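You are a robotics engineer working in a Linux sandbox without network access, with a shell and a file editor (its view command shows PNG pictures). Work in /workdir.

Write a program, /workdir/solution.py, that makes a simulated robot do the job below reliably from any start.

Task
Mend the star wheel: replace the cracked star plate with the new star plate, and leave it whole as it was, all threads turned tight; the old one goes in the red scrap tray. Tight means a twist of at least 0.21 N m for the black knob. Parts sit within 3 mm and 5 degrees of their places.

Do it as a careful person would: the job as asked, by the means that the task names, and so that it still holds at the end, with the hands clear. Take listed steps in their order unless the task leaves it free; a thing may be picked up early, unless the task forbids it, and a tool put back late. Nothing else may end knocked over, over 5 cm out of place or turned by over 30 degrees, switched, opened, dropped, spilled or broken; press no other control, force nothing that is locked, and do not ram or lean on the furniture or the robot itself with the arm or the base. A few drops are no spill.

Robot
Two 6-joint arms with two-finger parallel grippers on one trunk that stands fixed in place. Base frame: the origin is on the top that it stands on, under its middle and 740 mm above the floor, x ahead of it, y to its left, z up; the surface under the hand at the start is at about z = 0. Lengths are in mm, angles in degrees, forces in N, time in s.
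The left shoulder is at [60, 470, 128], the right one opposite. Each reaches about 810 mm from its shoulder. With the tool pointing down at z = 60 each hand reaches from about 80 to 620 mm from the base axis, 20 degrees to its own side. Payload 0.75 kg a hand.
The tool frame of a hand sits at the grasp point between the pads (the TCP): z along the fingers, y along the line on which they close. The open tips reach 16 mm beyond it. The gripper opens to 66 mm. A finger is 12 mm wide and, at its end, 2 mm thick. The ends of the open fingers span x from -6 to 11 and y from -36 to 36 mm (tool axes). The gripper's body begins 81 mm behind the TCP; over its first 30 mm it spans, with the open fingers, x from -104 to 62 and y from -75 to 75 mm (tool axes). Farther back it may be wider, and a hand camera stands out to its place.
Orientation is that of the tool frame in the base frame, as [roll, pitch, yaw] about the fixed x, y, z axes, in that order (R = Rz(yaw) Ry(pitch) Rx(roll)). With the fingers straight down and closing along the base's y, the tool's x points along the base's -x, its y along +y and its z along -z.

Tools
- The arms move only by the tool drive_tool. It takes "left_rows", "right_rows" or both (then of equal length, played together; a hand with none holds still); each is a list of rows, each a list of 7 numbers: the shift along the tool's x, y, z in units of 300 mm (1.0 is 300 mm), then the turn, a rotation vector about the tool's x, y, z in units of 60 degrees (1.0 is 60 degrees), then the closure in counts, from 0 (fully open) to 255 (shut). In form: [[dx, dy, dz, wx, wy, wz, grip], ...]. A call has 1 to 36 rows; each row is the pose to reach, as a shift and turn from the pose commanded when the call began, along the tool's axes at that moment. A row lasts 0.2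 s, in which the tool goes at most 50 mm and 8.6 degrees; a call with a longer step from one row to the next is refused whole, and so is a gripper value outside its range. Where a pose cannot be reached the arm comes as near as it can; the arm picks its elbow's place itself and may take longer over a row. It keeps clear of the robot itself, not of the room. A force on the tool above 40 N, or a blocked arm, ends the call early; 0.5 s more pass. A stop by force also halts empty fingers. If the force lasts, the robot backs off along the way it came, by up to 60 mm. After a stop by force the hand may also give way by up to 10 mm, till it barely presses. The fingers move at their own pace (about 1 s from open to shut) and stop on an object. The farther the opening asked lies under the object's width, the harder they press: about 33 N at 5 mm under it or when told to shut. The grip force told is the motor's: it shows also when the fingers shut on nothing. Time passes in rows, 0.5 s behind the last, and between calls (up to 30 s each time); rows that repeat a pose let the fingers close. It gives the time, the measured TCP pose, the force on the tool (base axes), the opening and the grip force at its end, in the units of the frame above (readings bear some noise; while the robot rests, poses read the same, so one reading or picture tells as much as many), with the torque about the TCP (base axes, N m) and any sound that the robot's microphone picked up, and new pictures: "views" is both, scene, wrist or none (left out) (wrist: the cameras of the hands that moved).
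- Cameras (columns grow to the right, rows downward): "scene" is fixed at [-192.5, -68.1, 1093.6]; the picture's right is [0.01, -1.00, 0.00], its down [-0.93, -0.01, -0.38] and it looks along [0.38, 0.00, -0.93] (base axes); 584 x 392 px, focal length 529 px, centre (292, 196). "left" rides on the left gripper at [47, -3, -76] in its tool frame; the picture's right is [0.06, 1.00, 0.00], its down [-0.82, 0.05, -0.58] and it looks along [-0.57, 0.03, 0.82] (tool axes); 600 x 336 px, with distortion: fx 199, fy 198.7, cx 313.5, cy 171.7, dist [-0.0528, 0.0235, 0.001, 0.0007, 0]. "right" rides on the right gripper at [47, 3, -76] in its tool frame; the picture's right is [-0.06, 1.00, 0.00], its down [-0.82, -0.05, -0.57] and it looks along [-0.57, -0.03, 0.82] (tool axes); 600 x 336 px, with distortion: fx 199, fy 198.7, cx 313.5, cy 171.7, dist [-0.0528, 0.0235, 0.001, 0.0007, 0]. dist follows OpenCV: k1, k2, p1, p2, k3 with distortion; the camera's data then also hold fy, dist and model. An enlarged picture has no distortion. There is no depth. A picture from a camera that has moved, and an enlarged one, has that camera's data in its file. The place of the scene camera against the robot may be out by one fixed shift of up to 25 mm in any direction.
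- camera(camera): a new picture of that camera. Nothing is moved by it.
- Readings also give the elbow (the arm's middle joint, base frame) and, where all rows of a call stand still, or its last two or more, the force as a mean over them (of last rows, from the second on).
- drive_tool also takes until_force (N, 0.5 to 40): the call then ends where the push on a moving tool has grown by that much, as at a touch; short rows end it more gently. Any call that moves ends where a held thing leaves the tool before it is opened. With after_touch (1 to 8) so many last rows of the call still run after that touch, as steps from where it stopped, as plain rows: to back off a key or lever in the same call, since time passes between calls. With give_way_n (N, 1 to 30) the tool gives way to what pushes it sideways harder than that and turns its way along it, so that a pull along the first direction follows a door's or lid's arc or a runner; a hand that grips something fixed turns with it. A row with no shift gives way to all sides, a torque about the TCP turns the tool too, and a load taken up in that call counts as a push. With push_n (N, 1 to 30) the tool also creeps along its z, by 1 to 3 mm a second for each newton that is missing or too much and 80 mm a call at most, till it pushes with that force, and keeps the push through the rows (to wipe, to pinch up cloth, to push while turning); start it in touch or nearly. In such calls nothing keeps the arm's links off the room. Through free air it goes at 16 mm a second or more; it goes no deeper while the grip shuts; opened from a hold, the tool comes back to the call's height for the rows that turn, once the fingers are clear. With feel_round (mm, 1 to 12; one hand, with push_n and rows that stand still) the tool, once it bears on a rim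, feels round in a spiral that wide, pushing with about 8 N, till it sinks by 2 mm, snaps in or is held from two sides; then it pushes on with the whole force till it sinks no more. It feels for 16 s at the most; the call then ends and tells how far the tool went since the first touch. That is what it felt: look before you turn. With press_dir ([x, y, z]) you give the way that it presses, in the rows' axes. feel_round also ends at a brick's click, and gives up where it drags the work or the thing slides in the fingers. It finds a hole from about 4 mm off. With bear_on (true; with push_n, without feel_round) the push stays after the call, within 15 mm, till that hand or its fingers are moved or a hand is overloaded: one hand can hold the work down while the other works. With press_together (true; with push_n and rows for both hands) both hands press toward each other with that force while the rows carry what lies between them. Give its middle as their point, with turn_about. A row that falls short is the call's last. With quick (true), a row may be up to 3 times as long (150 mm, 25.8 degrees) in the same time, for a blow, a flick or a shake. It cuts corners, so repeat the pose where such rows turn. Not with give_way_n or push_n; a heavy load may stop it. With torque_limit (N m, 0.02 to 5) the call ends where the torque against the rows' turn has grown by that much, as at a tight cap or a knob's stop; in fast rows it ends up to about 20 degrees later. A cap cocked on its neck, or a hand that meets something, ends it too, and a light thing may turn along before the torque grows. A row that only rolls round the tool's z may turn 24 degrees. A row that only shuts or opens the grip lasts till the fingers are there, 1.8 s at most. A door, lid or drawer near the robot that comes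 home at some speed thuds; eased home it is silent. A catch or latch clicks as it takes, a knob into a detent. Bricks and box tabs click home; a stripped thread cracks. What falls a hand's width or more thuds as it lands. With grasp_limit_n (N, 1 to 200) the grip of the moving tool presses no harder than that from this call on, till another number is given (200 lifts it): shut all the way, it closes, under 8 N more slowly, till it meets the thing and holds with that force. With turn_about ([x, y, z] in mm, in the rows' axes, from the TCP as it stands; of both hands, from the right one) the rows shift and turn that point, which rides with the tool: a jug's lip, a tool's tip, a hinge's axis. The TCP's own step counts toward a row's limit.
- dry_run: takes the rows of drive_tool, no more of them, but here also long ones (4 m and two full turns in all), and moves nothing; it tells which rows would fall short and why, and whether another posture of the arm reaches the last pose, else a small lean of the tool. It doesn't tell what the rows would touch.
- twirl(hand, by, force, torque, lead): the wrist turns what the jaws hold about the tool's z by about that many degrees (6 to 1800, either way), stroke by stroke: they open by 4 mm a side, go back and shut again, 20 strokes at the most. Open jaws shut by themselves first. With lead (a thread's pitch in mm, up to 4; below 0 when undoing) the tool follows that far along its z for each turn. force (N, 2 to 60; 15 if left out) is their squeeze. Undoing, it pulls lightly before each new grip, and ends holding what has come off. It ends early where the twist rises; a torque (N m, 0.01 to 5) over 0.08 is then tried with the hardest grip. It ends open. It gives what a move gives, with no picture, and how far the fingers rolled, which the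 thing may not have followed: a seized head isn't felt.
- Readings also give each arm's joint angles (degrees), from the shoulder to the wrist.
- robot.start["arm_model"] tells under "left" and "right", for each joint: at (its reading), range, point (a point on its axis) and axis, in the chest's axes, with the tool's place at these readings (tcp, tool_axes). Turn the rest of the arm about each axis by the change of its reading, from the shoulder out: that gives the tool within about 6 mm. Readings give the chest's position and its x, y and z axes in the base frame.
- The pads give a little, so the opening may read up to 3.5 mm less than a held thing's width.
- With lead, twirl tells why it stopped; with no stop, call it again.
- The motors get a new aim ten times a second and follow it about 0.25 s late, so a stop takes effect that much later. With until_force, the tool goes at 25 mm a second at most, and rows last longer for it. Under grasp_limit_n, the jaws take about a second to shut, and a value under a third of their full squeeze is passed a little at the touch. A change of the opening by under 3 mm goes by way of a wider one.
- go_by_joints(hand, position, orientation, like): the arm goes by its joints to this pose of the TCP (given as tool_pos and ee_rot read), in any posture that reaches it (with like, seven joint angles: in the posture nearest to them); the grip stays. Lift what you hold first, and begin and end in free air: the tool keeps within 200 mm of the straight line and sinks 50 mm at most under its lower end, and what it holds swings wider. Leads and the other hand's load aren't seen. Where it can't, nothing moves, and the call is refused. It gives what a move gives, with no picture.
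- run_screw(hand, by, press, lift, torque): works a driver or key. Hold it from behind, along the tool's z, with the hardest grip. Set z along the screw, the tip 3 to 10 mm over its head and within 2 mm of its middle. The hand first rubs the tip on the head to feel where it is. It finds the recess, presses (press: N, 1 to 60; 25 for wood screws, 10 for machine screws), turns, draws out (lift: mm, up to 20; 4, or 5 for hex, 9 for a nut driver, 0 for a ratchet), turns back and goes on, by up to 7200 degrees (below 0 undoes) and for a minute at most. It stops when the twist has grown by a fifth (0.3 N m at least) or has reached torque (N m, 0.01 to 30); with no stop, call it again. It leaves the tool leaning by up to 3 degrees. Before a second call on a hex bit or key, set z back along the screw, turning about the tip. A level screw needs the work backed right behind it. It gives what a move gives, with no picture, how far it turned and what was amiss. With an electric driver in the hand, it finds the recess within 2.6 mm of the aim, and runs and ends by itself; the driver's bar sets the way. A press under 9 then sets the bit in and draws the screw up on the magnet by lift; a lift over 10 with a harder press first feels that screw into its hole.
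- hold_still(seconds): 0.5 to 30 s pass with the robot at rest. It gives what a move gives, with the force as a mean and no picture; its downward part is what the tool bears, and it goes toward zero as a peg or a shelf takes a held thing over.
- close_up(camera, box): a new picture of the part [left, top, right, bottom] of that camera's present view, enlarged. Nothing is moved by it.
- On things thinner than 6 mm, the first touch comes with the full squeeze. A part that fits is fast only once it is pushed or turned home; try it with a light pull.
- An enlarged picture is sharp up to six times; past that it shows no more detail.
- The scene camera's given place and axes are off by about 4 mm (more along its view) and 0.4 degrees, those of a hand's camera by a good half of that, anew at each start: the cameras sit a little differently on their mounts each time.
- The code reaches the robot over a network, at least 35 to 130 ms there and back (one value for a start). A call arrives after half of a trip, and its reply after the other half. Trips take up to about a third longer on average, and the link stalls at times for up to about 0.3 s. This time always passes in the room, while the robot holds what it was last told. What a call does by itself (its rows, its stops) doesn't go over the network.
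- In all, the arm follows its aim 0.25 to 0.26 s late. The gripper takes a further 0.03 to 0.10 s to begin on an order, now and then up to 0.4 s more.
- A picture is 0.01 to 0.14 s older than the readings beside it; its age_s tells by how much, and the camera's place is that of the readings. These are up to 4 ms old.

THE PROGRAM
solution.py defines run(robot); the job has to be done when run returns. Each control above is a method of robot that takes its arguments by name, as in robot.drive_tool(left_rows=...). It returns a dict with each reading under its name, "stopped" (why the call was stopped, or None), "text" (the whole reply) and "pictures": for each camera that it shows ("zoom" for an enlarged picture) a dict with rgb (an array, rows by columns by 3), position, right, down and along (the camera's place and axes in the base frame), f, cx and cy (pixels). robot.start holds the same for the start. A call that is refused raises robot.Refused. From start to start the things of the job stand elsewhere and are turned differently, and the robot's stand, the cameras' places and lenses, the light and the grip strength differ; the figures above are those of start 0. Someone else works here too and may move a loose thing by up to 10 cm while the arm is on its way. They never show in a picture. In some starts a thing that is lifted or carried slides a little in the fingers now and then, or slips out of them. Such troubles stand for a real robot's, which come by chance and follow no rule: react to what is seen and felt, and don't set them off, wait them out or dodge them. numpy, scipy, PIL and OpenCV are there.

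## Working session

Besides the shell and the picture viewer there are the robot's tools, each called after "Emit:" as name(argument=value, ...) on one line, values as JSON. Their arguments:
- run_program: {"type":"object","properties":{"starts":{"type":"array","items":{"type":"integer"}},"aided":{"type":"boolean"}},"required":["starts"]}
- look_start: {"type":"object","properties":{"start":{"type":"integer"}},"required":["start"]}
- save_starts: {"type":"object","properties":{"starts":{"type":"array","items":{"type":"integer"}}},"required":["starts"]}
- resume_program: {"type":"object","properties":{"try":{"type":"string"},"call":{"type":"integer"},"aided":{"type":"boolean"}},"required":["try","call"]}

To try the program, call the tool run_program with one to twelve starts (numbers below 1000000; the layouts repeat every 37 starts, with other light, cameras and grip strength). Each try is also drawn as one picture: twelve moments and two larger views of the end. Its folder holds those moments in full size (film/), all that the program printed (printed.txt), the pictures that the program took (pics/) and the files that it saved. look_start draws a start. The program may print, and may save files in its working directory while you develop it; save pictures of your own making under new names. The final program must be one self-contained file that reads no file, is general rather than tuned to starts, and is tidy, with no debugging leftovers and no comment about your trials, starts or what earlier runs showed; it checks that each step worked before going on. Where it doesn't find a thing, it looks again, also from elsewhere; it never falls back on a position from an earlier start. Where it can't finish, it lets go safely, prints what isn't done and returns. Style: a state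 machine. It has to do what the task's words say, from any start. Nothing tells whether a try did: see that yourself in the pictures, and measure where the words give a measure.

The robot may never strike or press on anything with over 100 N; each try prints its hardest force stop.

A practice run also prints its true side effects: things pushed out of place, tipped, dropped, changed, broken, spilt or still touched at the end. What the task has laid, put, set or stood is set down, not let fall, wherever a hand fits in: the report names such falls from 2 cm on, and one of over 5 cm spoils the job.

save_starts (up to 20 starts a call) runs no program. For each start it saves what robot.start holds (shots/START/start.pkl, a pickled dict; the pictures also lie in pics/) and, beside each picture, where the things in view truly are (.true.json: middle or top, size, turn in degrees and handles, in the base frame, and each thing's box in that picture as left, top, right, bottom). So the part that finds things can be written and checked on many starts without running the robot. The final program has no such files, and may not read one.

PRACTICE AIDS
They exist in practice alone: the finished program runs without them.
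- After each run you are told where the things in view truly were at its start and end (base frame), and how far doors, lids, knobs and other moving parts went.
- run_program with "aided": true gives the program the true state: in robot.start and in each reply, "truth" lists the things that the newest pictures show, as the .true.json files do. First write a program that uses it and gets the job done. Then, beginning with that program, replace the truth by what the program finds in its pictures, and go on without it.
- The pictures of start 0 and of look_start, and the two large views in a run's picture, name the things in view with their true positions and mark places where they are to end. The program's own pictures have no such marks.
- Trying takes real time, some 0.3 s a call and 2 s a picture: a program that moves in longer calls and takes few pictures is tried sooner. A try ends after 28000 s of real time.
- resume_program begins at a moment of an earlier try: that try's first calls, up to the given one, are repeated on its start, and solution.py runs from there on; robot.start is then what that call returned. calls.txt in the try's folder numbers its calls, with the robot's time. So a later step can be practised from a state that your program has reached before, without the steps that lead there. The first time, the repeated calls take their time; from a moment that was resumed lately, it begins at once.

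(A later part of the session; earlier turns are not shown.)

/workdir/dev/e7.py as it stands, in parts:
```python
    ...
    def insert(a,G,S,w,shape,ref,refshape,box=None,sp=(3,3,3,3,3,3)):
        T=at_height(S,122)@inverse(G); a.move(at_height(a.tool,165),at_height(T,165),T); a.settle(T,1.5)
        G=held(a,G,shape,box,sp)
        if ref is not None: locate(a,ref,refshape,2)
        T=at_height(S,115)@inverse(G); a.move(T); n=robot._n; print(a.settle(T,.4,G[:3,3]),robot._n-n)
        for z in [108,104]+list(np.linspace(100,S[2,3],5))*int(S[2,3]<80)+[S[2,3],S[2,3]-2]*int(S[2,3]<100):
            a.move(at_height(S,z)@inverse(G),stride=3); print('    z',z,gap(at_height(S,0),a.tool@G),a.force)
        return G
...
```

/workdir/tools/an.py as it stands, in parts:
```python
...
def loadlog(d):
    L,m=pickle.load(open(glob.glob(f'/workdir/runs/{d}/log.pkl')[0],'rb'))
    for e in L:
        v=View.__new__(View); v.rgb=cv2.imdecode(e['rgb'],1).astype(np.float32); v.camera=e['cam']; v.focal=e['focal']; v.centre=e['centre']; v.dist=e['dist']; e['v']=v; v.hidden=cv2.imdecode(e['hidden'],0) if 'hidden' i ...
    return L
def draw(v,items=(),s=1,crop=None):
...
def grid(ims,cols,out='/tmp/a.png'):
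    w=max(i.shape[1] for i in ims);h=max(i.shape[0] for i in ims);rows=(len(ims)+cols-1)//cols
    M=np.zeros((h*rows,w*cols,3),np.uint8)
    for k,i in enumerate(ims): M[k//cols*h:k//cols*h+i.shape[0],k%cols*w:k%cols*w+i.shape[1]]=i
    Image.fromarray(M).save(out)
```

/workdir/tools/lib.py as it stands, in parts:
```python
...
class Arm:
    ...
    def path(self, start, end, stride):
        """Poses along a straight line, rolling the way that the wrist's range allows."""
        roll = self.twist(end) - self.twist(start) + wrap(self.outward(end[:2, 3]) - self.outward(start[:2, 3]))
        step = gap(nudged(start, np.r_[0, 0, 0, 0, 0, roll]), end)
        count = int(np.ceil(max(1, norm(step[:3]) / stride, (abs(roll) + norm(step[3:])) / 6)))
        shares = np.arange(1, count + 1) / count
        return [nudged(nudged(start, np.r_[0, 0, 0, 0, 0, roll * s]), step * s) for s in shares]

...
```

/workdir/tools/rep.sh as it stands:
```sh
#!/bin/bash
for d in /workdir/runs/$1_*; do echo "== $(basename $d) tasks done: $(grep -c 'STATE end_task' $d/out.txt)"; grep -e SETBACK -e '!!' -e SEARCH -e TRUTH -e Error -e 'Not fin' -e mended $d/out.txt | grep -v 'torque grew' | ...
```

```bash
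cd /workdir; tools/rep.sh 016
```

```text
== 016_start1 tasks done: 12
SEARCH knob to the table [401.74 402.35  68.15] [400. 420.   0.]
   !! 588 773.3 left [258.03 457.17  17.03] 42.3 ['stopped in row 1 (left hand): the force on the tool passed its limit at 40 N (the readings are from after the stop); the commanded pose is now the measured one']
SETBACK 588 stopped in row 1 (left hand): the force on the tool passed its limit at 40 N (the readings are from after the stop); the commanded pose is now the measured one ['pick', 'shut', 'jaws', 'play']
   TRUTH new star plate [175.0, 50.0, 55.0] 0
   TRUTH blue star plate [275.0, 395.0, 5.0] 0
   TRUTH cracked star plate [205.0, -232.0, 9.0] 0
   TRUTH plate stand [226.0, 215.0, 12.0] 0
SEARCH blue plate to the wheel [256.64 457.16 149.72] [276.26 398.21   1.58]
   !! 616 805.8 left [229.33 355.76  17.08] 42.5 ['stopped in row 1 (left hand): the force on the tool passed its limit at 40 N (the readings are from after the stop); the commanded pose is now the measured one']
SETBACK 616 stopped in row 1 (left hand): the force on the tool passed its limit at 40 N (the readings are from after the stop); the commanded pose is now the measured one ['pick', 'shut', 'jaws', 'play']
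   TRUTH new star plate [175.0, 50.0, 55.0] 0
   TRUTH blue star plate [274.0, 396.0, 5.0] 0
   TRUTH cracked star plate [205.0, -232.0, 9.0] 0
   TRUTH plate stand [226.0, 215.0, 12.0] 0
== 016_start10 tasks done: 12
SEARCH knob to the table [257.4  403.79  71.21] [258. 420.   0.]
SEARCH cracked plate to the tray [ 144.49 -230.67   66.17] [ 158. -186.    4.]
   !! 654 879.4 left [159.69 298.06  16.11] 54.7 ['stopped in row 2 (left hand): the force on the tool passed its limit at 42 N (the readings are from after the stop); the commanded pose is now the measured one']
SETBACK 654 stopped in row 2 (left hand): the force on the tool passed its limit at 42 N (the readings are from after the stop); the commanded pose is now the measured one ['pick', 'settle', 'play']
   TRUTH new star plate [125.0, 99.0, 55.0] 0
   TRUTH blue star plate [224.0, 295.0, 5.0] 0
   TRUTH cracked star plate [156.0, -183.0, 9.0] 0
   TRUTH plate stand [29.0, 248.0, 12.0] 0
SEARCH blue plate to the wheel [160.36 299.95 149.83] [221.79 298.86  -1.14]
   !! 674 904.2 left [159.81 299.42  15.39] 51.8 ["stopped in row 4 (left hand): the force on the tool changed by as much as was asked; the commanded pose now lies on the row's line, as far along as the tool got"]
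SETBACK 674 stopped in row 4 (left hand): the force on the tool changed by as much as was asked; the commanded pose now lies on the row's line, as far along as the tool got ['pick', 'move', 'follow', 'play']
   TRUTH new star plate [125.0, 99.0, 55.0] 0
   TRUTH blue star plate [224.0, 295.0, 5.0] 0
   TRUTH cracked star plate [156.0, -183.0, 9.0] 0
== 016_start20 tasks done: 12
   !! 552 790.7 left [225.49 354.58  14.73] 41.9 ['stopped in row 1 (left hand): the force on the tool passed its limit at 40 N (the readings are from after the stop); the commanded pose is now the measured one']
SETBACK 552 stopped in row 1 (left hand): the force on the tool passed its limit at 40 N (the readings are from after the stop); the commanded pose is now the measured one ['pick', 'shut', 'jaws', 'play']
   TRUTH new star plate [126.0, 100.0, 55.0] 0
   TRUTH blue star plate [268.0, 396.0, 5.0] 0
   TRUTH cracked star plate [155.0, -184.0, 9.0] 0
   TRUTH plate stand [220.0, 221.0, 12.0] 0
SEARCH blue plate to the wheel [227.66 353.73 149.29] [271.27 395.64  -1.13]
SEARCH blue plate to the wheel [224.68 355.24  33.49] [269.38 397.7   -0.47]
   !! 594 844.6 left [265.59 541.94  14.37] 44.7 ['stopped in row 1 (left hand): the force on the tool passed its limit at 40 N (the readings are from after the stop); the commanded pose is now the measured one']
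SETBACK 594 stopped in row 1 (left hand): the force on the tool passed its limit at 40 N (the readings are from after the stop); the commanded pose is now the measured one ['pick', 'shut', 'jaws', 'play']
   TRUTH new star plate [126.0, 100.0, 55.0] 0
   TRUTH blue star plate [276.0, 481.0, 5.0] 0
   TRUTH cracked star plate [155.0, -184.0, 9.0] 0
   TRUTH plate stand [220.0, 221.0, 12.0] 0
== 016_start7 tasks done: 16
   !! 120 195.2 left [237.73 555.43  25.83] 27.3 ["stopped in row 9 (left hand): the force on the tool changed by as much as was asked; the commanded pose now lies on the row's line, as far along as the tool got"]
SETBACK 120 stopped in row 9 (left hand): the force on the tool changed by as much as was asked; the commanded pose now lies on the row's line, as far along as the tool got ['lay', 'set_down', 'touch_down', 'move', 'follow', 'play
   TRUTH black knob [211.0, 50.0, 113.0] 0
   TRUTH black knob [157.0, 81.0, 113.0] 0
   TRUTH black knob [229.0, 549.0, 11.0] 2
SEARCH spacer to the table [158.79  16.72 172.24] [160.96  18.39  60.  ]
   !! 339 490.5 left [291.49 581.48  18.96] 18.9 ["stopped in row 8 (left hand): the force on the tool changed by as much as was asked; the commanded pose now lies on the row's line, as far along as the tool got"]
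SETBACK 339 stopped in row 8 (left hand): the force on the tool changed by as much as was asked; the commanded pose now lies on the row's line, as far along as the tool got ['lay', 'set_down', 'touch_down', 'move', 'follow', 'play
   TRUTH spacer [211.0, 50.0, 76.0] 0
   TRUTH spacer [157.0, 81.0, 76.0] 0
   TRUTH spacer [279.0, 575.0, 16.0] 1
The star wheel is mended, and the cracked plate is in the scrap tray.
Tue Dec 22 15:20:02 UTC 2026
```

```bash
cd /workdir; for x in "1 588" "10 654" "20 552"; do set -- $x; grep -B12 -m1 "!! $2 " runs/016_start$1/out.txt | cut -c1-140; done; grep -B9 -m1 '!! 120 ' runs/016_start7/out.txt | cut -c1-140;  for s in 1 7 10 20; do grep -B2 '^SEARCH' runs/016_start$s/out.txt | grep seek | cut -c1-140; done
```

```text
      . 578 764.0 l [255.12 455.11  33.56] tw -70 ln 2.3 w 51.7 F [1.1, -0.3, 1.6] 0.06
      . 579 764.9 l [256.91 457.14  36.26] tw -71 ln 0.9 w 51.7 F [1.0, 0.0, -4.4] 0.05
      . 580 765.9 l [260.1  456.97  36.8 ] tw -71 ln 1.0 w 51.7 F [0.0, -0.9, -0.6] 0.02
    seek 157 sight_part shape 0.94 [ 0.1   0.47 -0.22  0.02  0.06  0.03] -> [276.26 398.21   1.58] 0.9
holes 0.9670856962597733 -0.008812756099639803
      . 582 767.6 l [258.62 457.2   16.87] tw -72 ln 0.9 w 51.4 F [-2.2, 0.2, 10.8] 0.03
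      . 583 768.6 l [258.85 457.1   16.68] tw -72 ln 0.7 w 50.6 F [-8.3, -1.6, 14.1] -0.02
      . 584 769.5 l [259.55 457.39  16.88] tw -72 ln 0.6 w 52.7 F [-5.5, -1.2, 19.5] -0.03
      . 585 770.5 l [259.67 457.5   16.89] tw -71 ln 0.5 w 53.0 F [-7.4, -1.7, 16.3] -0.04
      . 586 771.5 l [259.66 457.61  16.99] tw -71 ln 0.5 w 53.0 F [-8.9, -2.1, 11.2] 0.03
      . 587 772.4 l [259.77 457.6   16.98] tw -71 ln 0.5 w 53.4 F [-5.6, -2.2, 15.3] -0.02
      . 588 773.3 l [258.03 457.17  17.03] tw -72 ln 0.4 w 42.3 F [-0.8, 0.0, 0.9] -0.04
   !! 588 773.3 left [258.03 457.17  17.03] 42.3 ['stopped in row 1 (left hand): the force on the tool passed its limit at 40 N (the reading
    seek 167 sight_part shape 0.95 [-1.26  0.23 -0.36 -0.13  0.41  0.35] -> [221.94 299.17  -1.  ] 0.2
holes 0.9622232549015145 0.002607320131954388
      . 646 871.2 l [158.17 297.8   34.34] tw 61 ln 0.8 w 51.9 F [-0.7, -0.3, 2.2] -0.06
      . 647 872.2 l [160.37 298.31  33.35] tw 61 ln 0.3 w 51.9 F [0.3, -0.3, 0.6] 0.02
    seek 168 sight_part shape 0.94 [-0.15 -0.32 -0.14  0.01  0.03 -0.02] -> [221.79 298.86  -1.14] 0.2
holes 0.9583254337569455 0.012567339340265382
      . 649 873.9 l [159.78 300.16  15.26] tw 61 ln 0.2 w 52.1 F [-2.1, 3.1, 16.1] -0.02
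      . 650 874.9 l [159.78 299.76  15.25] tw 61 ln 0.0 w 52.7 F [-2.7, 6.0, 21.2] 0.02
      . 651 875.9 l [159.79 299.37  15.75] tw 61 ln 0.0 w 53.3 F [-4.9, 11.8, 27.8] -0.03
      . 652 876.9 l [159.79 299.16  15.74] tw 61 ln 0.2 w 53.9 F [-4.0, 12.3, 26.4] 0.01
      . 653 877.9 l [159.87 298.95  15.83] tw 61 ln 0.4 w 54.7 F [-6.7, 15.3, 32.4] -0.1
      . 654 879.4 l [159.69 298.06  16.11] tw 61 ln 0.7 w 54.7 F [0.0, -0.2, 0.2] 0.02
   !! 654 879.4 left [159.69 298.06  16.11] 54.7 ['stopped in row 2 (left hand): the force on the tool passed its limit at 42 N (the reading
      . 542 780.2 l [224.93 350.61  32.95] tw 81 ln 1.2 w 51.9 F [1.3, -0.3, 2.4] 0.01
      . 543 781.3 l [227.47 351.43  32.14] tw 80 ln 0.4 w 51.9 F [0.5, -0.3, 1.8] 0.01
      . 544 782.3 l [229.37 351.43  35.32] tw 80 ln 0.4 w 51.9 F [0.9, -0.4, -3.7] 0.02
      . 545 783.4 l [228.72 351.87  36.04] tw 80 ln 0.3 w 51.9 F [1.3, -0.4, -2.7] 0.0
    seek 149 sight_part shape 0.97 [-0.12 -0.53 -0.68 -0.13  0.05 -0.08] -> [271.27 395.64  -1.13] 0.3
holes 0.9740581636709137 0.015344860379620615
      . 547 785.5 l [225.61 353.6   14.9 ] tw 80 ln 1.0 w 51.2 F [-2.4, 1.4, 10.6] -0.03
      . 548 786.6 l [225.88 353.38  14.8 ] tw 80 ln 0.9 w 50.7 F [-3.6, 1.9, 12.9] -0.05
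      . 549 787.6 l [226.33 353.17  14.68] tw 80 ln 0.6 w 49.7 F [-9.1, 6.4, 19.7] -0.03
      . 550 788.7 l [226.34 353.15  14.69] tw 80 ln 0.6 w 49.6 F [-9.3, 7.0, 18.7] -0.05
      . 551 789.7 l [227.55 351.69  14.87] tw 80 ln 0.1 w 53.0 F [-8.2, 4.9, 19.4] -0.08
      . 552 790.7 l [225.49 354.58  14.73] tw 80 ln 0.7 w 41.9 F [-3.2, 3.4, 7.4] -0.07
   !! 552 790.7 left [225.49 354.58  14.73] 41.9 ['stopped in row 1 (left hand): the force on the tool passed its limit at 40 N (the reading
      . 118 192.0 l [241.54 558.94  61.8 ] tw 8 ln 1.7 w 27.3 F [1.0, 0.0, 2.3] -0.06
    seek 37 sight_load knob_shape 0.72 [ 0.04 -0.06  1.27  0.05  0.47 -0.  ] -> [ 0.24  0.08 24.97] 1.5
    seek 37 sight_load knob_shape 0.62 [0.02 0.01 2.95 0.01 2.29 0.  ] -> [-2.68  0.15 26.5 ] 3.7
    seek 37 sight_load knob_shape 0.54 [ 0.06 -0.05  1.15  0.04  0.41 -0.  ] -> [ 3.14  0.09 24.64] 8.4
    seek 37 sight_load knob_shape 0.46 [ 0.52 -0.04 -0.53 -0.02 -0.57 -0.  ] -> [-5.02  0.1  22.52] 13.5
    seek 37 sight_load knob_shape 0.31 [ 0.34 -0.07 -0.79 -0.06 -1.54  0.  ] -> [ 6.27  0.07 22.15] 13.5
    seek 37 sight_load knob_shape 0.46 [ 0.18 -0.01  0.88  0.01  0.01  0.  ] -> [-8.52  0.13 22.93] 21.0
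    seek 37 sight_load knob_shape 0.3 [-0.57 -0.04  0.21 -0.1  -0.23  0.  ] -> [ 8.49  0.1  22.11] 22.8
      . 120 195.2 l [237.73 555.43  25.83] tw 9 ln 1.6 w 27.3 F [0.0, 0.3, 1.1] -0.01
   !! 120 195.2 left [237.73 555.43  25.83] 27.3 ["stopped in row 9 (left hand): the force on the tool changed by as much as was asked; the 
    seek 38 sight_part knob_shape 0.25 [-7.69 -5.21 -1.4   0.06 -0.06 -0.  ] -> [392.31 414.79  -1.4 ] 0.1
    seek 87 sight_part spacer_shape 0.51 [ 0.07  0.21 -2.05  0.03 -0.03  0.  ] -> [161.03  18.6   57.95] 0.0
    seek 57 sight_part knob_shape 0.21 [-0.17 -8.21  0.36  0.09 -0.01  0.  ] -> [257.83 411.79   0.36] 0.1
    seek 122 sight_part shape 0.45 [2.08 8.09 3.41 1.13 0.11 0.38] -> [ 160.08 -177.91    7.41] 1.1
    seek 155 sight_part shape 0.24 [-4.19 -2.75  1.74  0.4  -0.22 -0.34] -> [265.19 394.95   1.27] 0.7
```

View /workdir/runs/016_start7/film.png

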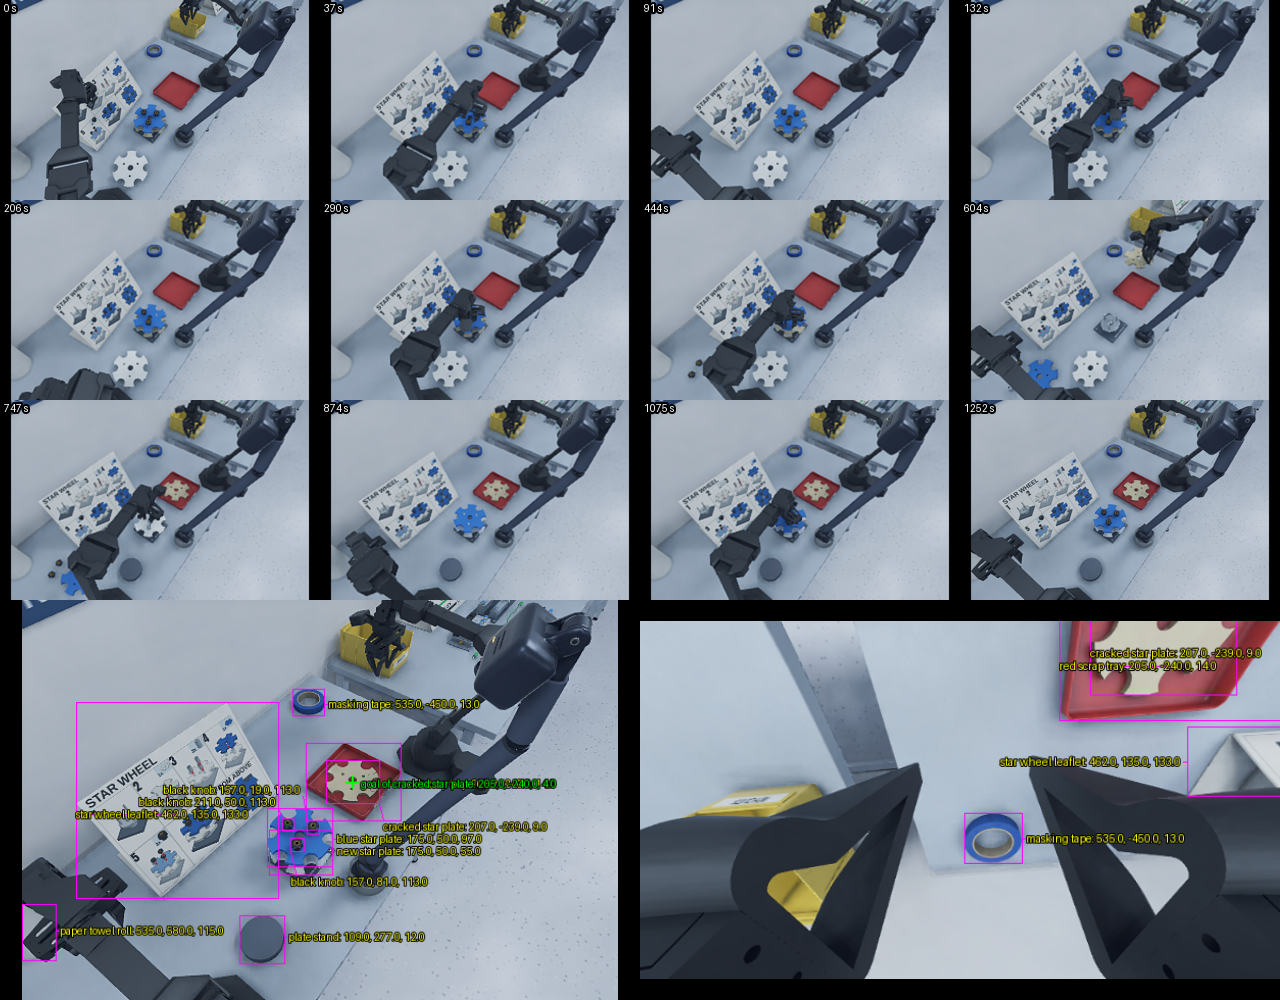

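```bash
cd /workdir; grep 'STATE lay' runs/016_start7/out.txt; grep -B16 -m1 '^SEARCH' runs/016_start1/out.txt | cut -c1-140; awk '/STATE lay/{n++} n>=4&&n<=7' runs/016_start7/out.txt | grep -A4 'STATE lay' | grep '^      \.' | cut -c1-120
cat > tools/shares.py <<'EOF'
import sys,glob,re,collections,numpy as np
for d in sorted(glob.glob(f'/workdir/runs/{sys.argv[1]}_*')):
    D=collections.defaultdict(list); st=''
    for l in open(d+'/out.txt'):
        w=l.split()
        if l.startswith('STATE'): st=w[3] if len(w)>3 else ''
        if w and w[0]=='seek':
            k=(w[2][6:] if w[2].startswith('sight') else 'meas')+':'+(st[:4] if w[2]!='sight_wheel' else w[3][:3]); 
            if D[k] and D[k][-1][0]==w[1]: D[k][-1]=(w[1],max(D[k][-1][1],float(w[4])))
            else: D[k].append((w[1],float(w[4])))
    print(d.split('/')[-1],' '.join(f"{k} {min(x[1] for x in v):.2f}#{min(v,key=lambda x:x[1])[0]}/{np.median([x[1] for x in v]):.2f}" for k,v in sorted(D.items())))
EOF
python3 tools/shares.py 016
```

```text
STATE lay 117 knob to the table [238. 564.]
STATE lay 124 knob to the table [238. 564.]
STATE lay 201 knob to the table [384. 518.]
STATE lay 275 knob to the table [406. 460.]
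STATE lay 301 blue plate to the table [282. 446.]
STATE lay 336 spacer to the table [292. 590.]
STATE lay 343 spacer to the table [292. 590.]
STATE lay 370 spacer to the table [466. 450.]
STATE lay 394 spacer to the table [338. 558.]
STATE lay 639 knob to the wheel [406. 456.]
      . 107 178.2 l [157.    22.76 144.41] tw 157 ln 0.3 w 28.2 F [0.0, -1.6, -3.4] 0.01
STATE carry 107 knob to the table 
    seek 36 sight_load knob_shape 0.82 [-0.11  0.11  0.35  0.09  0.45  0.  ] -> [-0.01  0.09 21.2 ] 0.4
STATE lay 108 knob to the table [400. 420.]
      . 109 183.1 l [398.86 415.72  62.41] tw -2 ln 1.7 w 28.2 F [0.9, -0.6, 2.2] -0.04
    seek 37 sight_load knob_shape 0.81 [-0.08 -0.01 -0.02 -0.02 -0.15 -0.  ] -> [-0.1   0.08 21.18] 0.2
      . 111 185.9 l [399.28 412.14  21.67] tw -2 ln 1.8 w 28.2 F [-0.3, 0.3, 11.5] -0.01
      . 112 186.6 l [399.57 412.24  21.84] tw -2 ln 1.5 w 28.2 F [4.4, -1.5, 0.7] 0.06
      . 113 187.4 l [400.06 412.52  21.54] tw -2 ln 1.5 w 28.2 F [2.3, -0.5, 4.9] 0.03
      . 114 188.2 l [400.25 412.47  21.42] tw -2 ln 1.6 w 28.2 F [0.3, -0.8, 7.7] 0.02
      . 115 188.9 l [400.47 412.56  21.23] tw -2 ln 1.5 w 28.2 F [-3.1, -0.8, 18.0] -0.02
      . 116 189.9 l [401.52 411.04  21.63] tw -1 ln 2.4 w 28.2 F [-4.7, 1.7, 2.5] -0.04
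      . 117 190.8 l [401.36 407.2   21.25] tw -1 ln 3.0 w 42.6 F [-2.7, 0.2, 0.3] -0.03
      . 118 192.6 l [401.74 402.35  68.15] tw -1 ln 4.2 w 42.6 F [1.0, -0.8, -4.2] 0.05
    seek 38 sight_part knob_shape 0.25 [-7.69 -5.21 -1.4   0.06 -0.06 -0.  ] -> [392.31 414.79  -1.4 ] 0.1
STATE search 119 knob to the table 
SEARCH knob to the table [401.74 402.35  68.15] [400. 420.   0.]
      . 276 418.7 l [403.09 460.28  60.82] tw -1 ln 1.0 w 28.4 F [0.5, 0.5, 1.7] -0.01
      . 278 421.5 l [403.78 458.12  20.54] tw -1 ln 0.7 w 28.3 F [1.2, -0.6, 1.9] 0.05
      . 279 422.2 l [404.06 459.43  19.66] tw -1 ln 0.7 w 28.3 F [4.3, -0.8, -2.5] 0.03
      . 302 449.0 l [264.83 502.77  54.1 ] tw -84 ln 1.0 w 38.7 F [0.4, 0.5, 1.0] 0.04
      . 304 451.7 l [262.83 501.01  16.38] tw -84 ln 1.5 w 38.7 F [-0.5, -1.7, 6.5] 0.02
      . 305 452.4 l [266.53 502.51  17.49] tw -84 ln 1.2 w 38.7 F [1.6, 0.6, -4.4] -0.01
      . 337 487.5 l [290.94 585.37  56.3 ] tw -26 ln 2.6 w 18.9 F [0.5, 1.4, 1.7] -0.02
      . 339 490.5 l [291.49 581.48  18.96] tw -25 ln 2.9 w 18.9 F [0.4, -0.9, 0.8] 0.05
      . 344 499.3 l [292.27 587.9   67.02] tw -27 ln 2.3 w 18.9 F [0.1, -0.1, 2.2] -0.05
      . 346 502.1 l [292.09 589.85  24.3 ] tw -27 ln 2.2 w 18.9 F [2.1, -0.3, 2.0] -0.03
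      . 347 502.9 l [293.13 589.86  21.88] tw -27 ln 2.4 w 18.9 F [0.7, 1.0, 2.6] -0.03
016_start1 load:blue 0.94#90/0.94 load:crac 0.93#117/0.94 load:knob 0.80#45/0.83 load:new 0.94#128/0.97 load:spac 0.73#133/0.92 meas:knob 0.81#31/0.86 part:blue 0.83#86/0.94 part:crac 0.80#116/0.88 part:knob 0.25#38/0.86 part:new 0.87#130/0.96 part:spac 0.66#102/0.71 wheel:hub 0.76#123/0.76 wheel:sha 0.81#143/0.93
016_start10 load:blue 0.90#89/0.92 load:crac 0.57#121/0.95 load:knob 0.70#83/0.82 load:new 0.87#139/0.91 load:spac 0.88#96/0.95 meas:knob 0.65#31/0.71 part:blue 0.82#86/0.94 part:crac 0.45#122/0.86 part:knob 0.21#57/0.79 part:new 0.69#135/0.71 part:spac 0.58#93/0.67 wheel:hub 0.73#134/0.73 wheel:sha 0.83#146/0.92
016_start20 load:blue 0.98#81/0.98 load:crac 0.96#109/0.97 load:knob 0.88#37/0.94 load:new 0.97#118/0.97 load:spac 0.81#125/0.97 meas:knob 0.80#67/0.93 part:blue 0.20#158/0.97 part:crac 0.85#108/0.88 part:knob 0.84#76/0.85 part:new 0.89#122/0.98 part:spac 0.74#92/0.80 wheel:hub 0.84#115/0.84 wheel:sha 0.85#127/0.95
016_start7 load:blue 0.91#161/0.93 load:crac 0.97#119/0.97 load:knob 0.72#37/0.81 load:new 0.94#128/0.96 load:spac 0.70#143/0.93 meas:knob 0.61#177/0.80 part:blue 0.80#164/0.90 part:crac 0.85#118/0.86 part:knob 0.80#40/0.85 part:new 0.75#126/0.82 part:spac 0.51#87/0.69 wheel:hub 0.74#125/0.74 wheel:sha 0.80#145/0.91
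```

```bash
cd /workdir; for s in 1 7 10 20; do grep -A1 -e 'STATE carry.*plate' runs/016_start$s/out.txt | grep seek | cut -c1-130; done; grep -B8 'STATE lay 639' runs/016_start7/out.txt | cut -c1-130;  grep -A22 'STATE scrap' runs/016_start10/out.txt | cut -c1-130
cat > /tmp/t.py <<'EOF'
import sys; sys.path.insert(0,'/workdir/tools')
from an import *
ims=[]
for s,k,kind in ((7,37,0),(7,87,1),(7,177,0),(10,93,1),(10,121,2),(10,122,2)):
    e=loadlog(f'016_start{s}')[k]; ims.append(cv2.resize(draw(e['v']),(600,336)))
grid(ims,3)
EOF
python3 /tmp/t.py
```

```text
    seek 89 sight_load shape 0.95 [ 0.57  0.04  0.74 -0.17  0.31  0.03] -> [-60.9    0.09  17.91] 0.4
    seek 117 sight_load shape 0.93 [ 0.24 -0.57  0.54 -0.32  0.08  0.02] -> [-60.96   0.3   16.69] 0.6
    seek 126 sight_load shape 0.98 [ 0.3  -0.03  0.46 -0.39  0.02  0.19] -> [-60.88   0.13  17.98] 0.4
    seek 83 sight_load shape 0.93 [-0.16  0.28  0.32 -0.29 -0.39 -0.1 ] -> [-62.08   0.06  15.92] 0.7
    seek 119 sight_load shape 0.97 [ 0.38 -0.12  0.25  0.16  0.09 -0.33] -> [-61.01   0.28  17.76] 0.6
    seek 128 sight_load shape 0.94 [ 0.3  -0.56  0.61 -0.04  0.12  0.06] -> [-60.9    0.02  16.53] 0.6
    seek 160 sight_load shape 0.95 [ 0.61  0.94  0.5  -0.03  0.2  -0.06] -> [-60.92   0.03  16.8 ] 0.4
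    seek 89 sight_load shape 0.9 [ 0.33 -0.19  0.53 -0.12 -0.37  0.13] -> [-61.42  -0.19  16.33] 0.4
    seek 117 sight_load shape 0.93 [-1.12 -0.77 -0.86  0.24 -0.18 -0.18] -> [-61.63  -0.02  15.46] 0.2
    seek 128 sight_load shape 0.97 [ 1.35 -0.85  0.55  0.07 -0.02  0.27] -> [-60.7    0.    15.88] 0.2
    seek 137 sight_load shape 0.95 [ 0.6   0.27 -0.26 -0.15  0.04  0.5 ] -> [-60.45  -0.02  17.47] 0.2
    seek 81 sight_load shape 0.98 [ 0.86 -0.02  0.12  0.04 -0.01  0.02] -> [-60.98  -0.    16.31] 0.1
    seek 109 sight_load shape 0.96 [ 0.65  0.09  0.68 -0.23  0.09 -0.28] -> [-60.76   0.28  16.57] 0.3
    seek 118 sight_load shape 0.97 [ 0.22 -0.78  0.17 -0.07 -0.06  0.5 ] -> [-60.9    0.04  16.22] 0.3
    seek 167 sight_load knob_shape 0.9 [-0.28 -0.5   0.71 -0.15 -0.32  0.  ] -> [-1.89  0.1  20.08] 1.0
STATE mount 633 knob to the wheel 
      . 634 852.2 l [212.21  46.18 140.36] tw 158 ln 1.3 w 27.9 F [-0.5, -0.8, 1.9] -0.04
      . 635 853.2 l [215.56  48.87 136.84] tw 158 ln 0.6 w 27.9 F [2.5, -7.3, 0.1] 0.0
      . 636 854.2 l [216.24  48.77 143.81] tw 158 ln 0.9 w 27.9 F [-0.4, -1.4, -1.3] 0.0
      . 637 855.1 l [215.19  46.15 144.31] tw 158 ln 1.9 w 27.9 F [2.2, -5.6, -1.2] -0.02
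      . 638 856.1 l [215.1   48.2  144.68] tw 158 ln 1.4 w 27.9 F [0.3, -1.6, -2.1] -0.01
    seek 168 sight_load knob_shape 0.84 [ 0.02  0.09  0.39 -0.27  1.31 -0.  ] -> [-1.88  0.19 20.46] 0.9
STATE lay 639 knob to the wheel [406. 456.]
STATE scrap 433 cracked plate to the tray 
      . 434 618.8 r [ 124.22 -243.3   232.62] tw 36 ln 1.7 w 38.1 F [0.3, 4.4, 0.1] 0.01
      . 436 622.9 r [ 127.14 -241.09  229.98] tw -64 ln 0.8 w 38.1 F [-1.8, -3.5, -5.5] -0.01
      . 438 625.5 r [ 126.99 -240.73  230.25] tw -14 ln 0.9 w 38.1 F [-1.2, -2.5, -4.4] -0.04
tray [ 158. -186.    4.    0.    0.    0.] 0.8468934297561646
      . 440 628.0 r [ 143.41 -243.38   63.97] tw 5 ln 0.9 w 38.1 F [0.5, 0.6, 0.6] -0.02
    seek 121 sight_load shape 0.57 [ 6.4   0.9  -0.3  -0.24  3.65 -0.84] -> [-55.24   0.88  15.16] 3.7
    seek 121 sight_load shape 0.32 [ 1.35  0.33  2.59 -0.99 -1.39 -0.18] -> [-61.71   0.31  10.42] 8.5
    seek 121 sight_load shape 0.38 [ 0.9   0.33 -1.97 -0.32  0.51 -0.22] -> [-58.39   0.3   20.89] 7.5
    seek 121 sight_load shape 0.28 [ 4.3  -0.52 -0.31 -1.03  0.5   1.  ] -> [-59.24  -0.54  -0.21] 13.6
    seek 121 sight_load shape 0.28 [-2.97  0.06 -2.21  0.41  0.86 -0.21] -> [-59.03   0.03  27.7 ] 14.9
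    seek 121 sight_load shape 0.32 [ 5.24 -0.01  1.01 -0.56 -1.58  0.55] -> [-57.7   -0.04  -7.74] 23.6
    seek 121 sight_load shape 0.23 [-1.23 -1.42  0.19 -0.52 -0.35 -0.52] -> [-52.58  -1.45  37.61] 21.7
      . 442 631.2 r [ 142.33 -238.74   21.82] tw 4 ln 4.5 w 38.1 F [0.4, 0.0, 5.5] 0.02
      . 443 632.1 r [ 142.26 -238.35   21.79] tw 4 ln 4.4 w 38.1 F [-1.9, -6.4, 7.4] 0.01
      . 444 632.9 r [ 143.67 -235.38   21.82] tw 4 ln 5.3 w 38.1 F [-2.0, -2.6, 14.5] 0.03
      . 445 633.9 r [ 144.23 -232.6    22.07] tw 4 ln 6.3 w 38.1 F [2.2, 3.4, 0.2] 0.02
      . 446 634.9 r [ 144.23 -232.5    22.29] tw 4 ln 6.4 w 52.0 F [1.6, 2.6, -2.6] -0.03
      . 447 636.5 r [ 144.49 -230.67   66.17] tw 4 ln 8.1 w 52.0 F [-0.2, 0.0, -2.7] 0.03
    seek 122 sight_part shape 0.45 [2.08 8.09 3.41 1.13 0.11 0.38] -> [ 160.08 -177.91    7.41] 1.1
STATE search 448 cracked plate to the tray 
SEARCH cracked plate to the tray [ 144.49 -230.67   66.17] [ 158. -186.    4.]
      . 450 638.2 r [ 144.06 -230.48   66.67] tw 4 ln 8.1 w 66.4 F [-0.9, -2.0, -1.3] 0.0
--
STATE scrap 467 cracked plate to the tray 
      . 468 657.5 r [ 129.3  -239.12  228.73] tw 36 ln 0.9 w 38.0 F [-0.4, 1.4, -4.8] 0.0
      . 470 661.7 r [ 127.97 -239.08  229.58] tw -64 ln 0.6 w 38.0 F [0.9, 3.9, 1.6] -0.01
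      . 472 664.2 r [ 126.75 -239.16  229.58] tw -14 ln 0.6 w 38.0 F [0.5, 1.8, -1.9] -0.01
tray [ 160. -178.    4.    0.    0.    0.] 0.7707029581069946
      . 474 666.7 r [ 142.29 -239.37   64.76] tw 4 ln 1.1 w 38.0 F [1.0, -0.2, 1.8] 0.0
    seek 132 sight_load shape 0.97 [-0.02  0.04  0.76  0.37  0.77 -0.18] -> [-60.72   0.05  16.63] 0.6
      . 476 669.5 r [ 144.05 -240.58   23.69] tw 5 ln 0.3 w 38.0 F [-0.4, 1.4, 1.9] 0.03
      . 477 670.3 r [ 144.75 -237.67   22.26] tw 4 ln 0.5 w 38.0 F [-1.1, -4.1, 4.8] -0.07
      . 478 671.1 r [ 145.05 -237.28   21.77] tw 4 ln 0.5 w 38.0 F [-1.4, -2.6, 11.3] -0.18
      . 479 672.1 r [ 144.74 -237.08   21.57] tw 4 ln 0.5 w 38.0 F [1.0, 1.9, 2.3] 0.08
      . 480 673.5 r [ 144.19 -237.39   21.75] tw 4 ln 0.4 w 51.7 F [-1.3, -1.6, -0.5] 0.05
      . 481 675.1 r [ 144.66 -239.23   62.75] tw 4 ln 0.3 w 51.7 F [-0.4, -0.9, -3.1] 0.0
    seek 133 sight_part shape 0.94 [ 0.62 -0.64  1.51  0.23 -0.21 -0.54] -> [ 160.62 -178.64    5.51] 0.3
holes 0.974352561226504 0.017281809373653267
STATE end_task 482 cracked plate to the tray 
      . 483 679.4 r [ 277.11 -472.4   247.23] tw 0 ln 1.2 w 51.7 F [-2.8, -0.3, -4.6] 0.0
STATE begin_task 483 new plate to the wheel 
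STATE pick 483 new plate to the wheel 
      . 484 680.4 l [276.77 476.02 248.35] tw -1 ln 1.1 w 51.8 F [-1.1, 0.0, -0.8] -0.02
      . 485 683.8 l [ 93.93 160.   149.75] tw 24 ln 0.5 w 51.8 F [-0.2, 0.4, 1.6] -0.02
    seek 134 sight_wheel hub_shape 0.73 [ 0.28  0.3  -0.23  0.27  0.05  0.02] -> [126.27 103.31  -0.23] 0.3
      . 487 690.1 l [ 87.6  229.93  97.22] tw -118 ln 0.2 w 51.8 F [-0.5, -0.2, 2.1] 0.02
```

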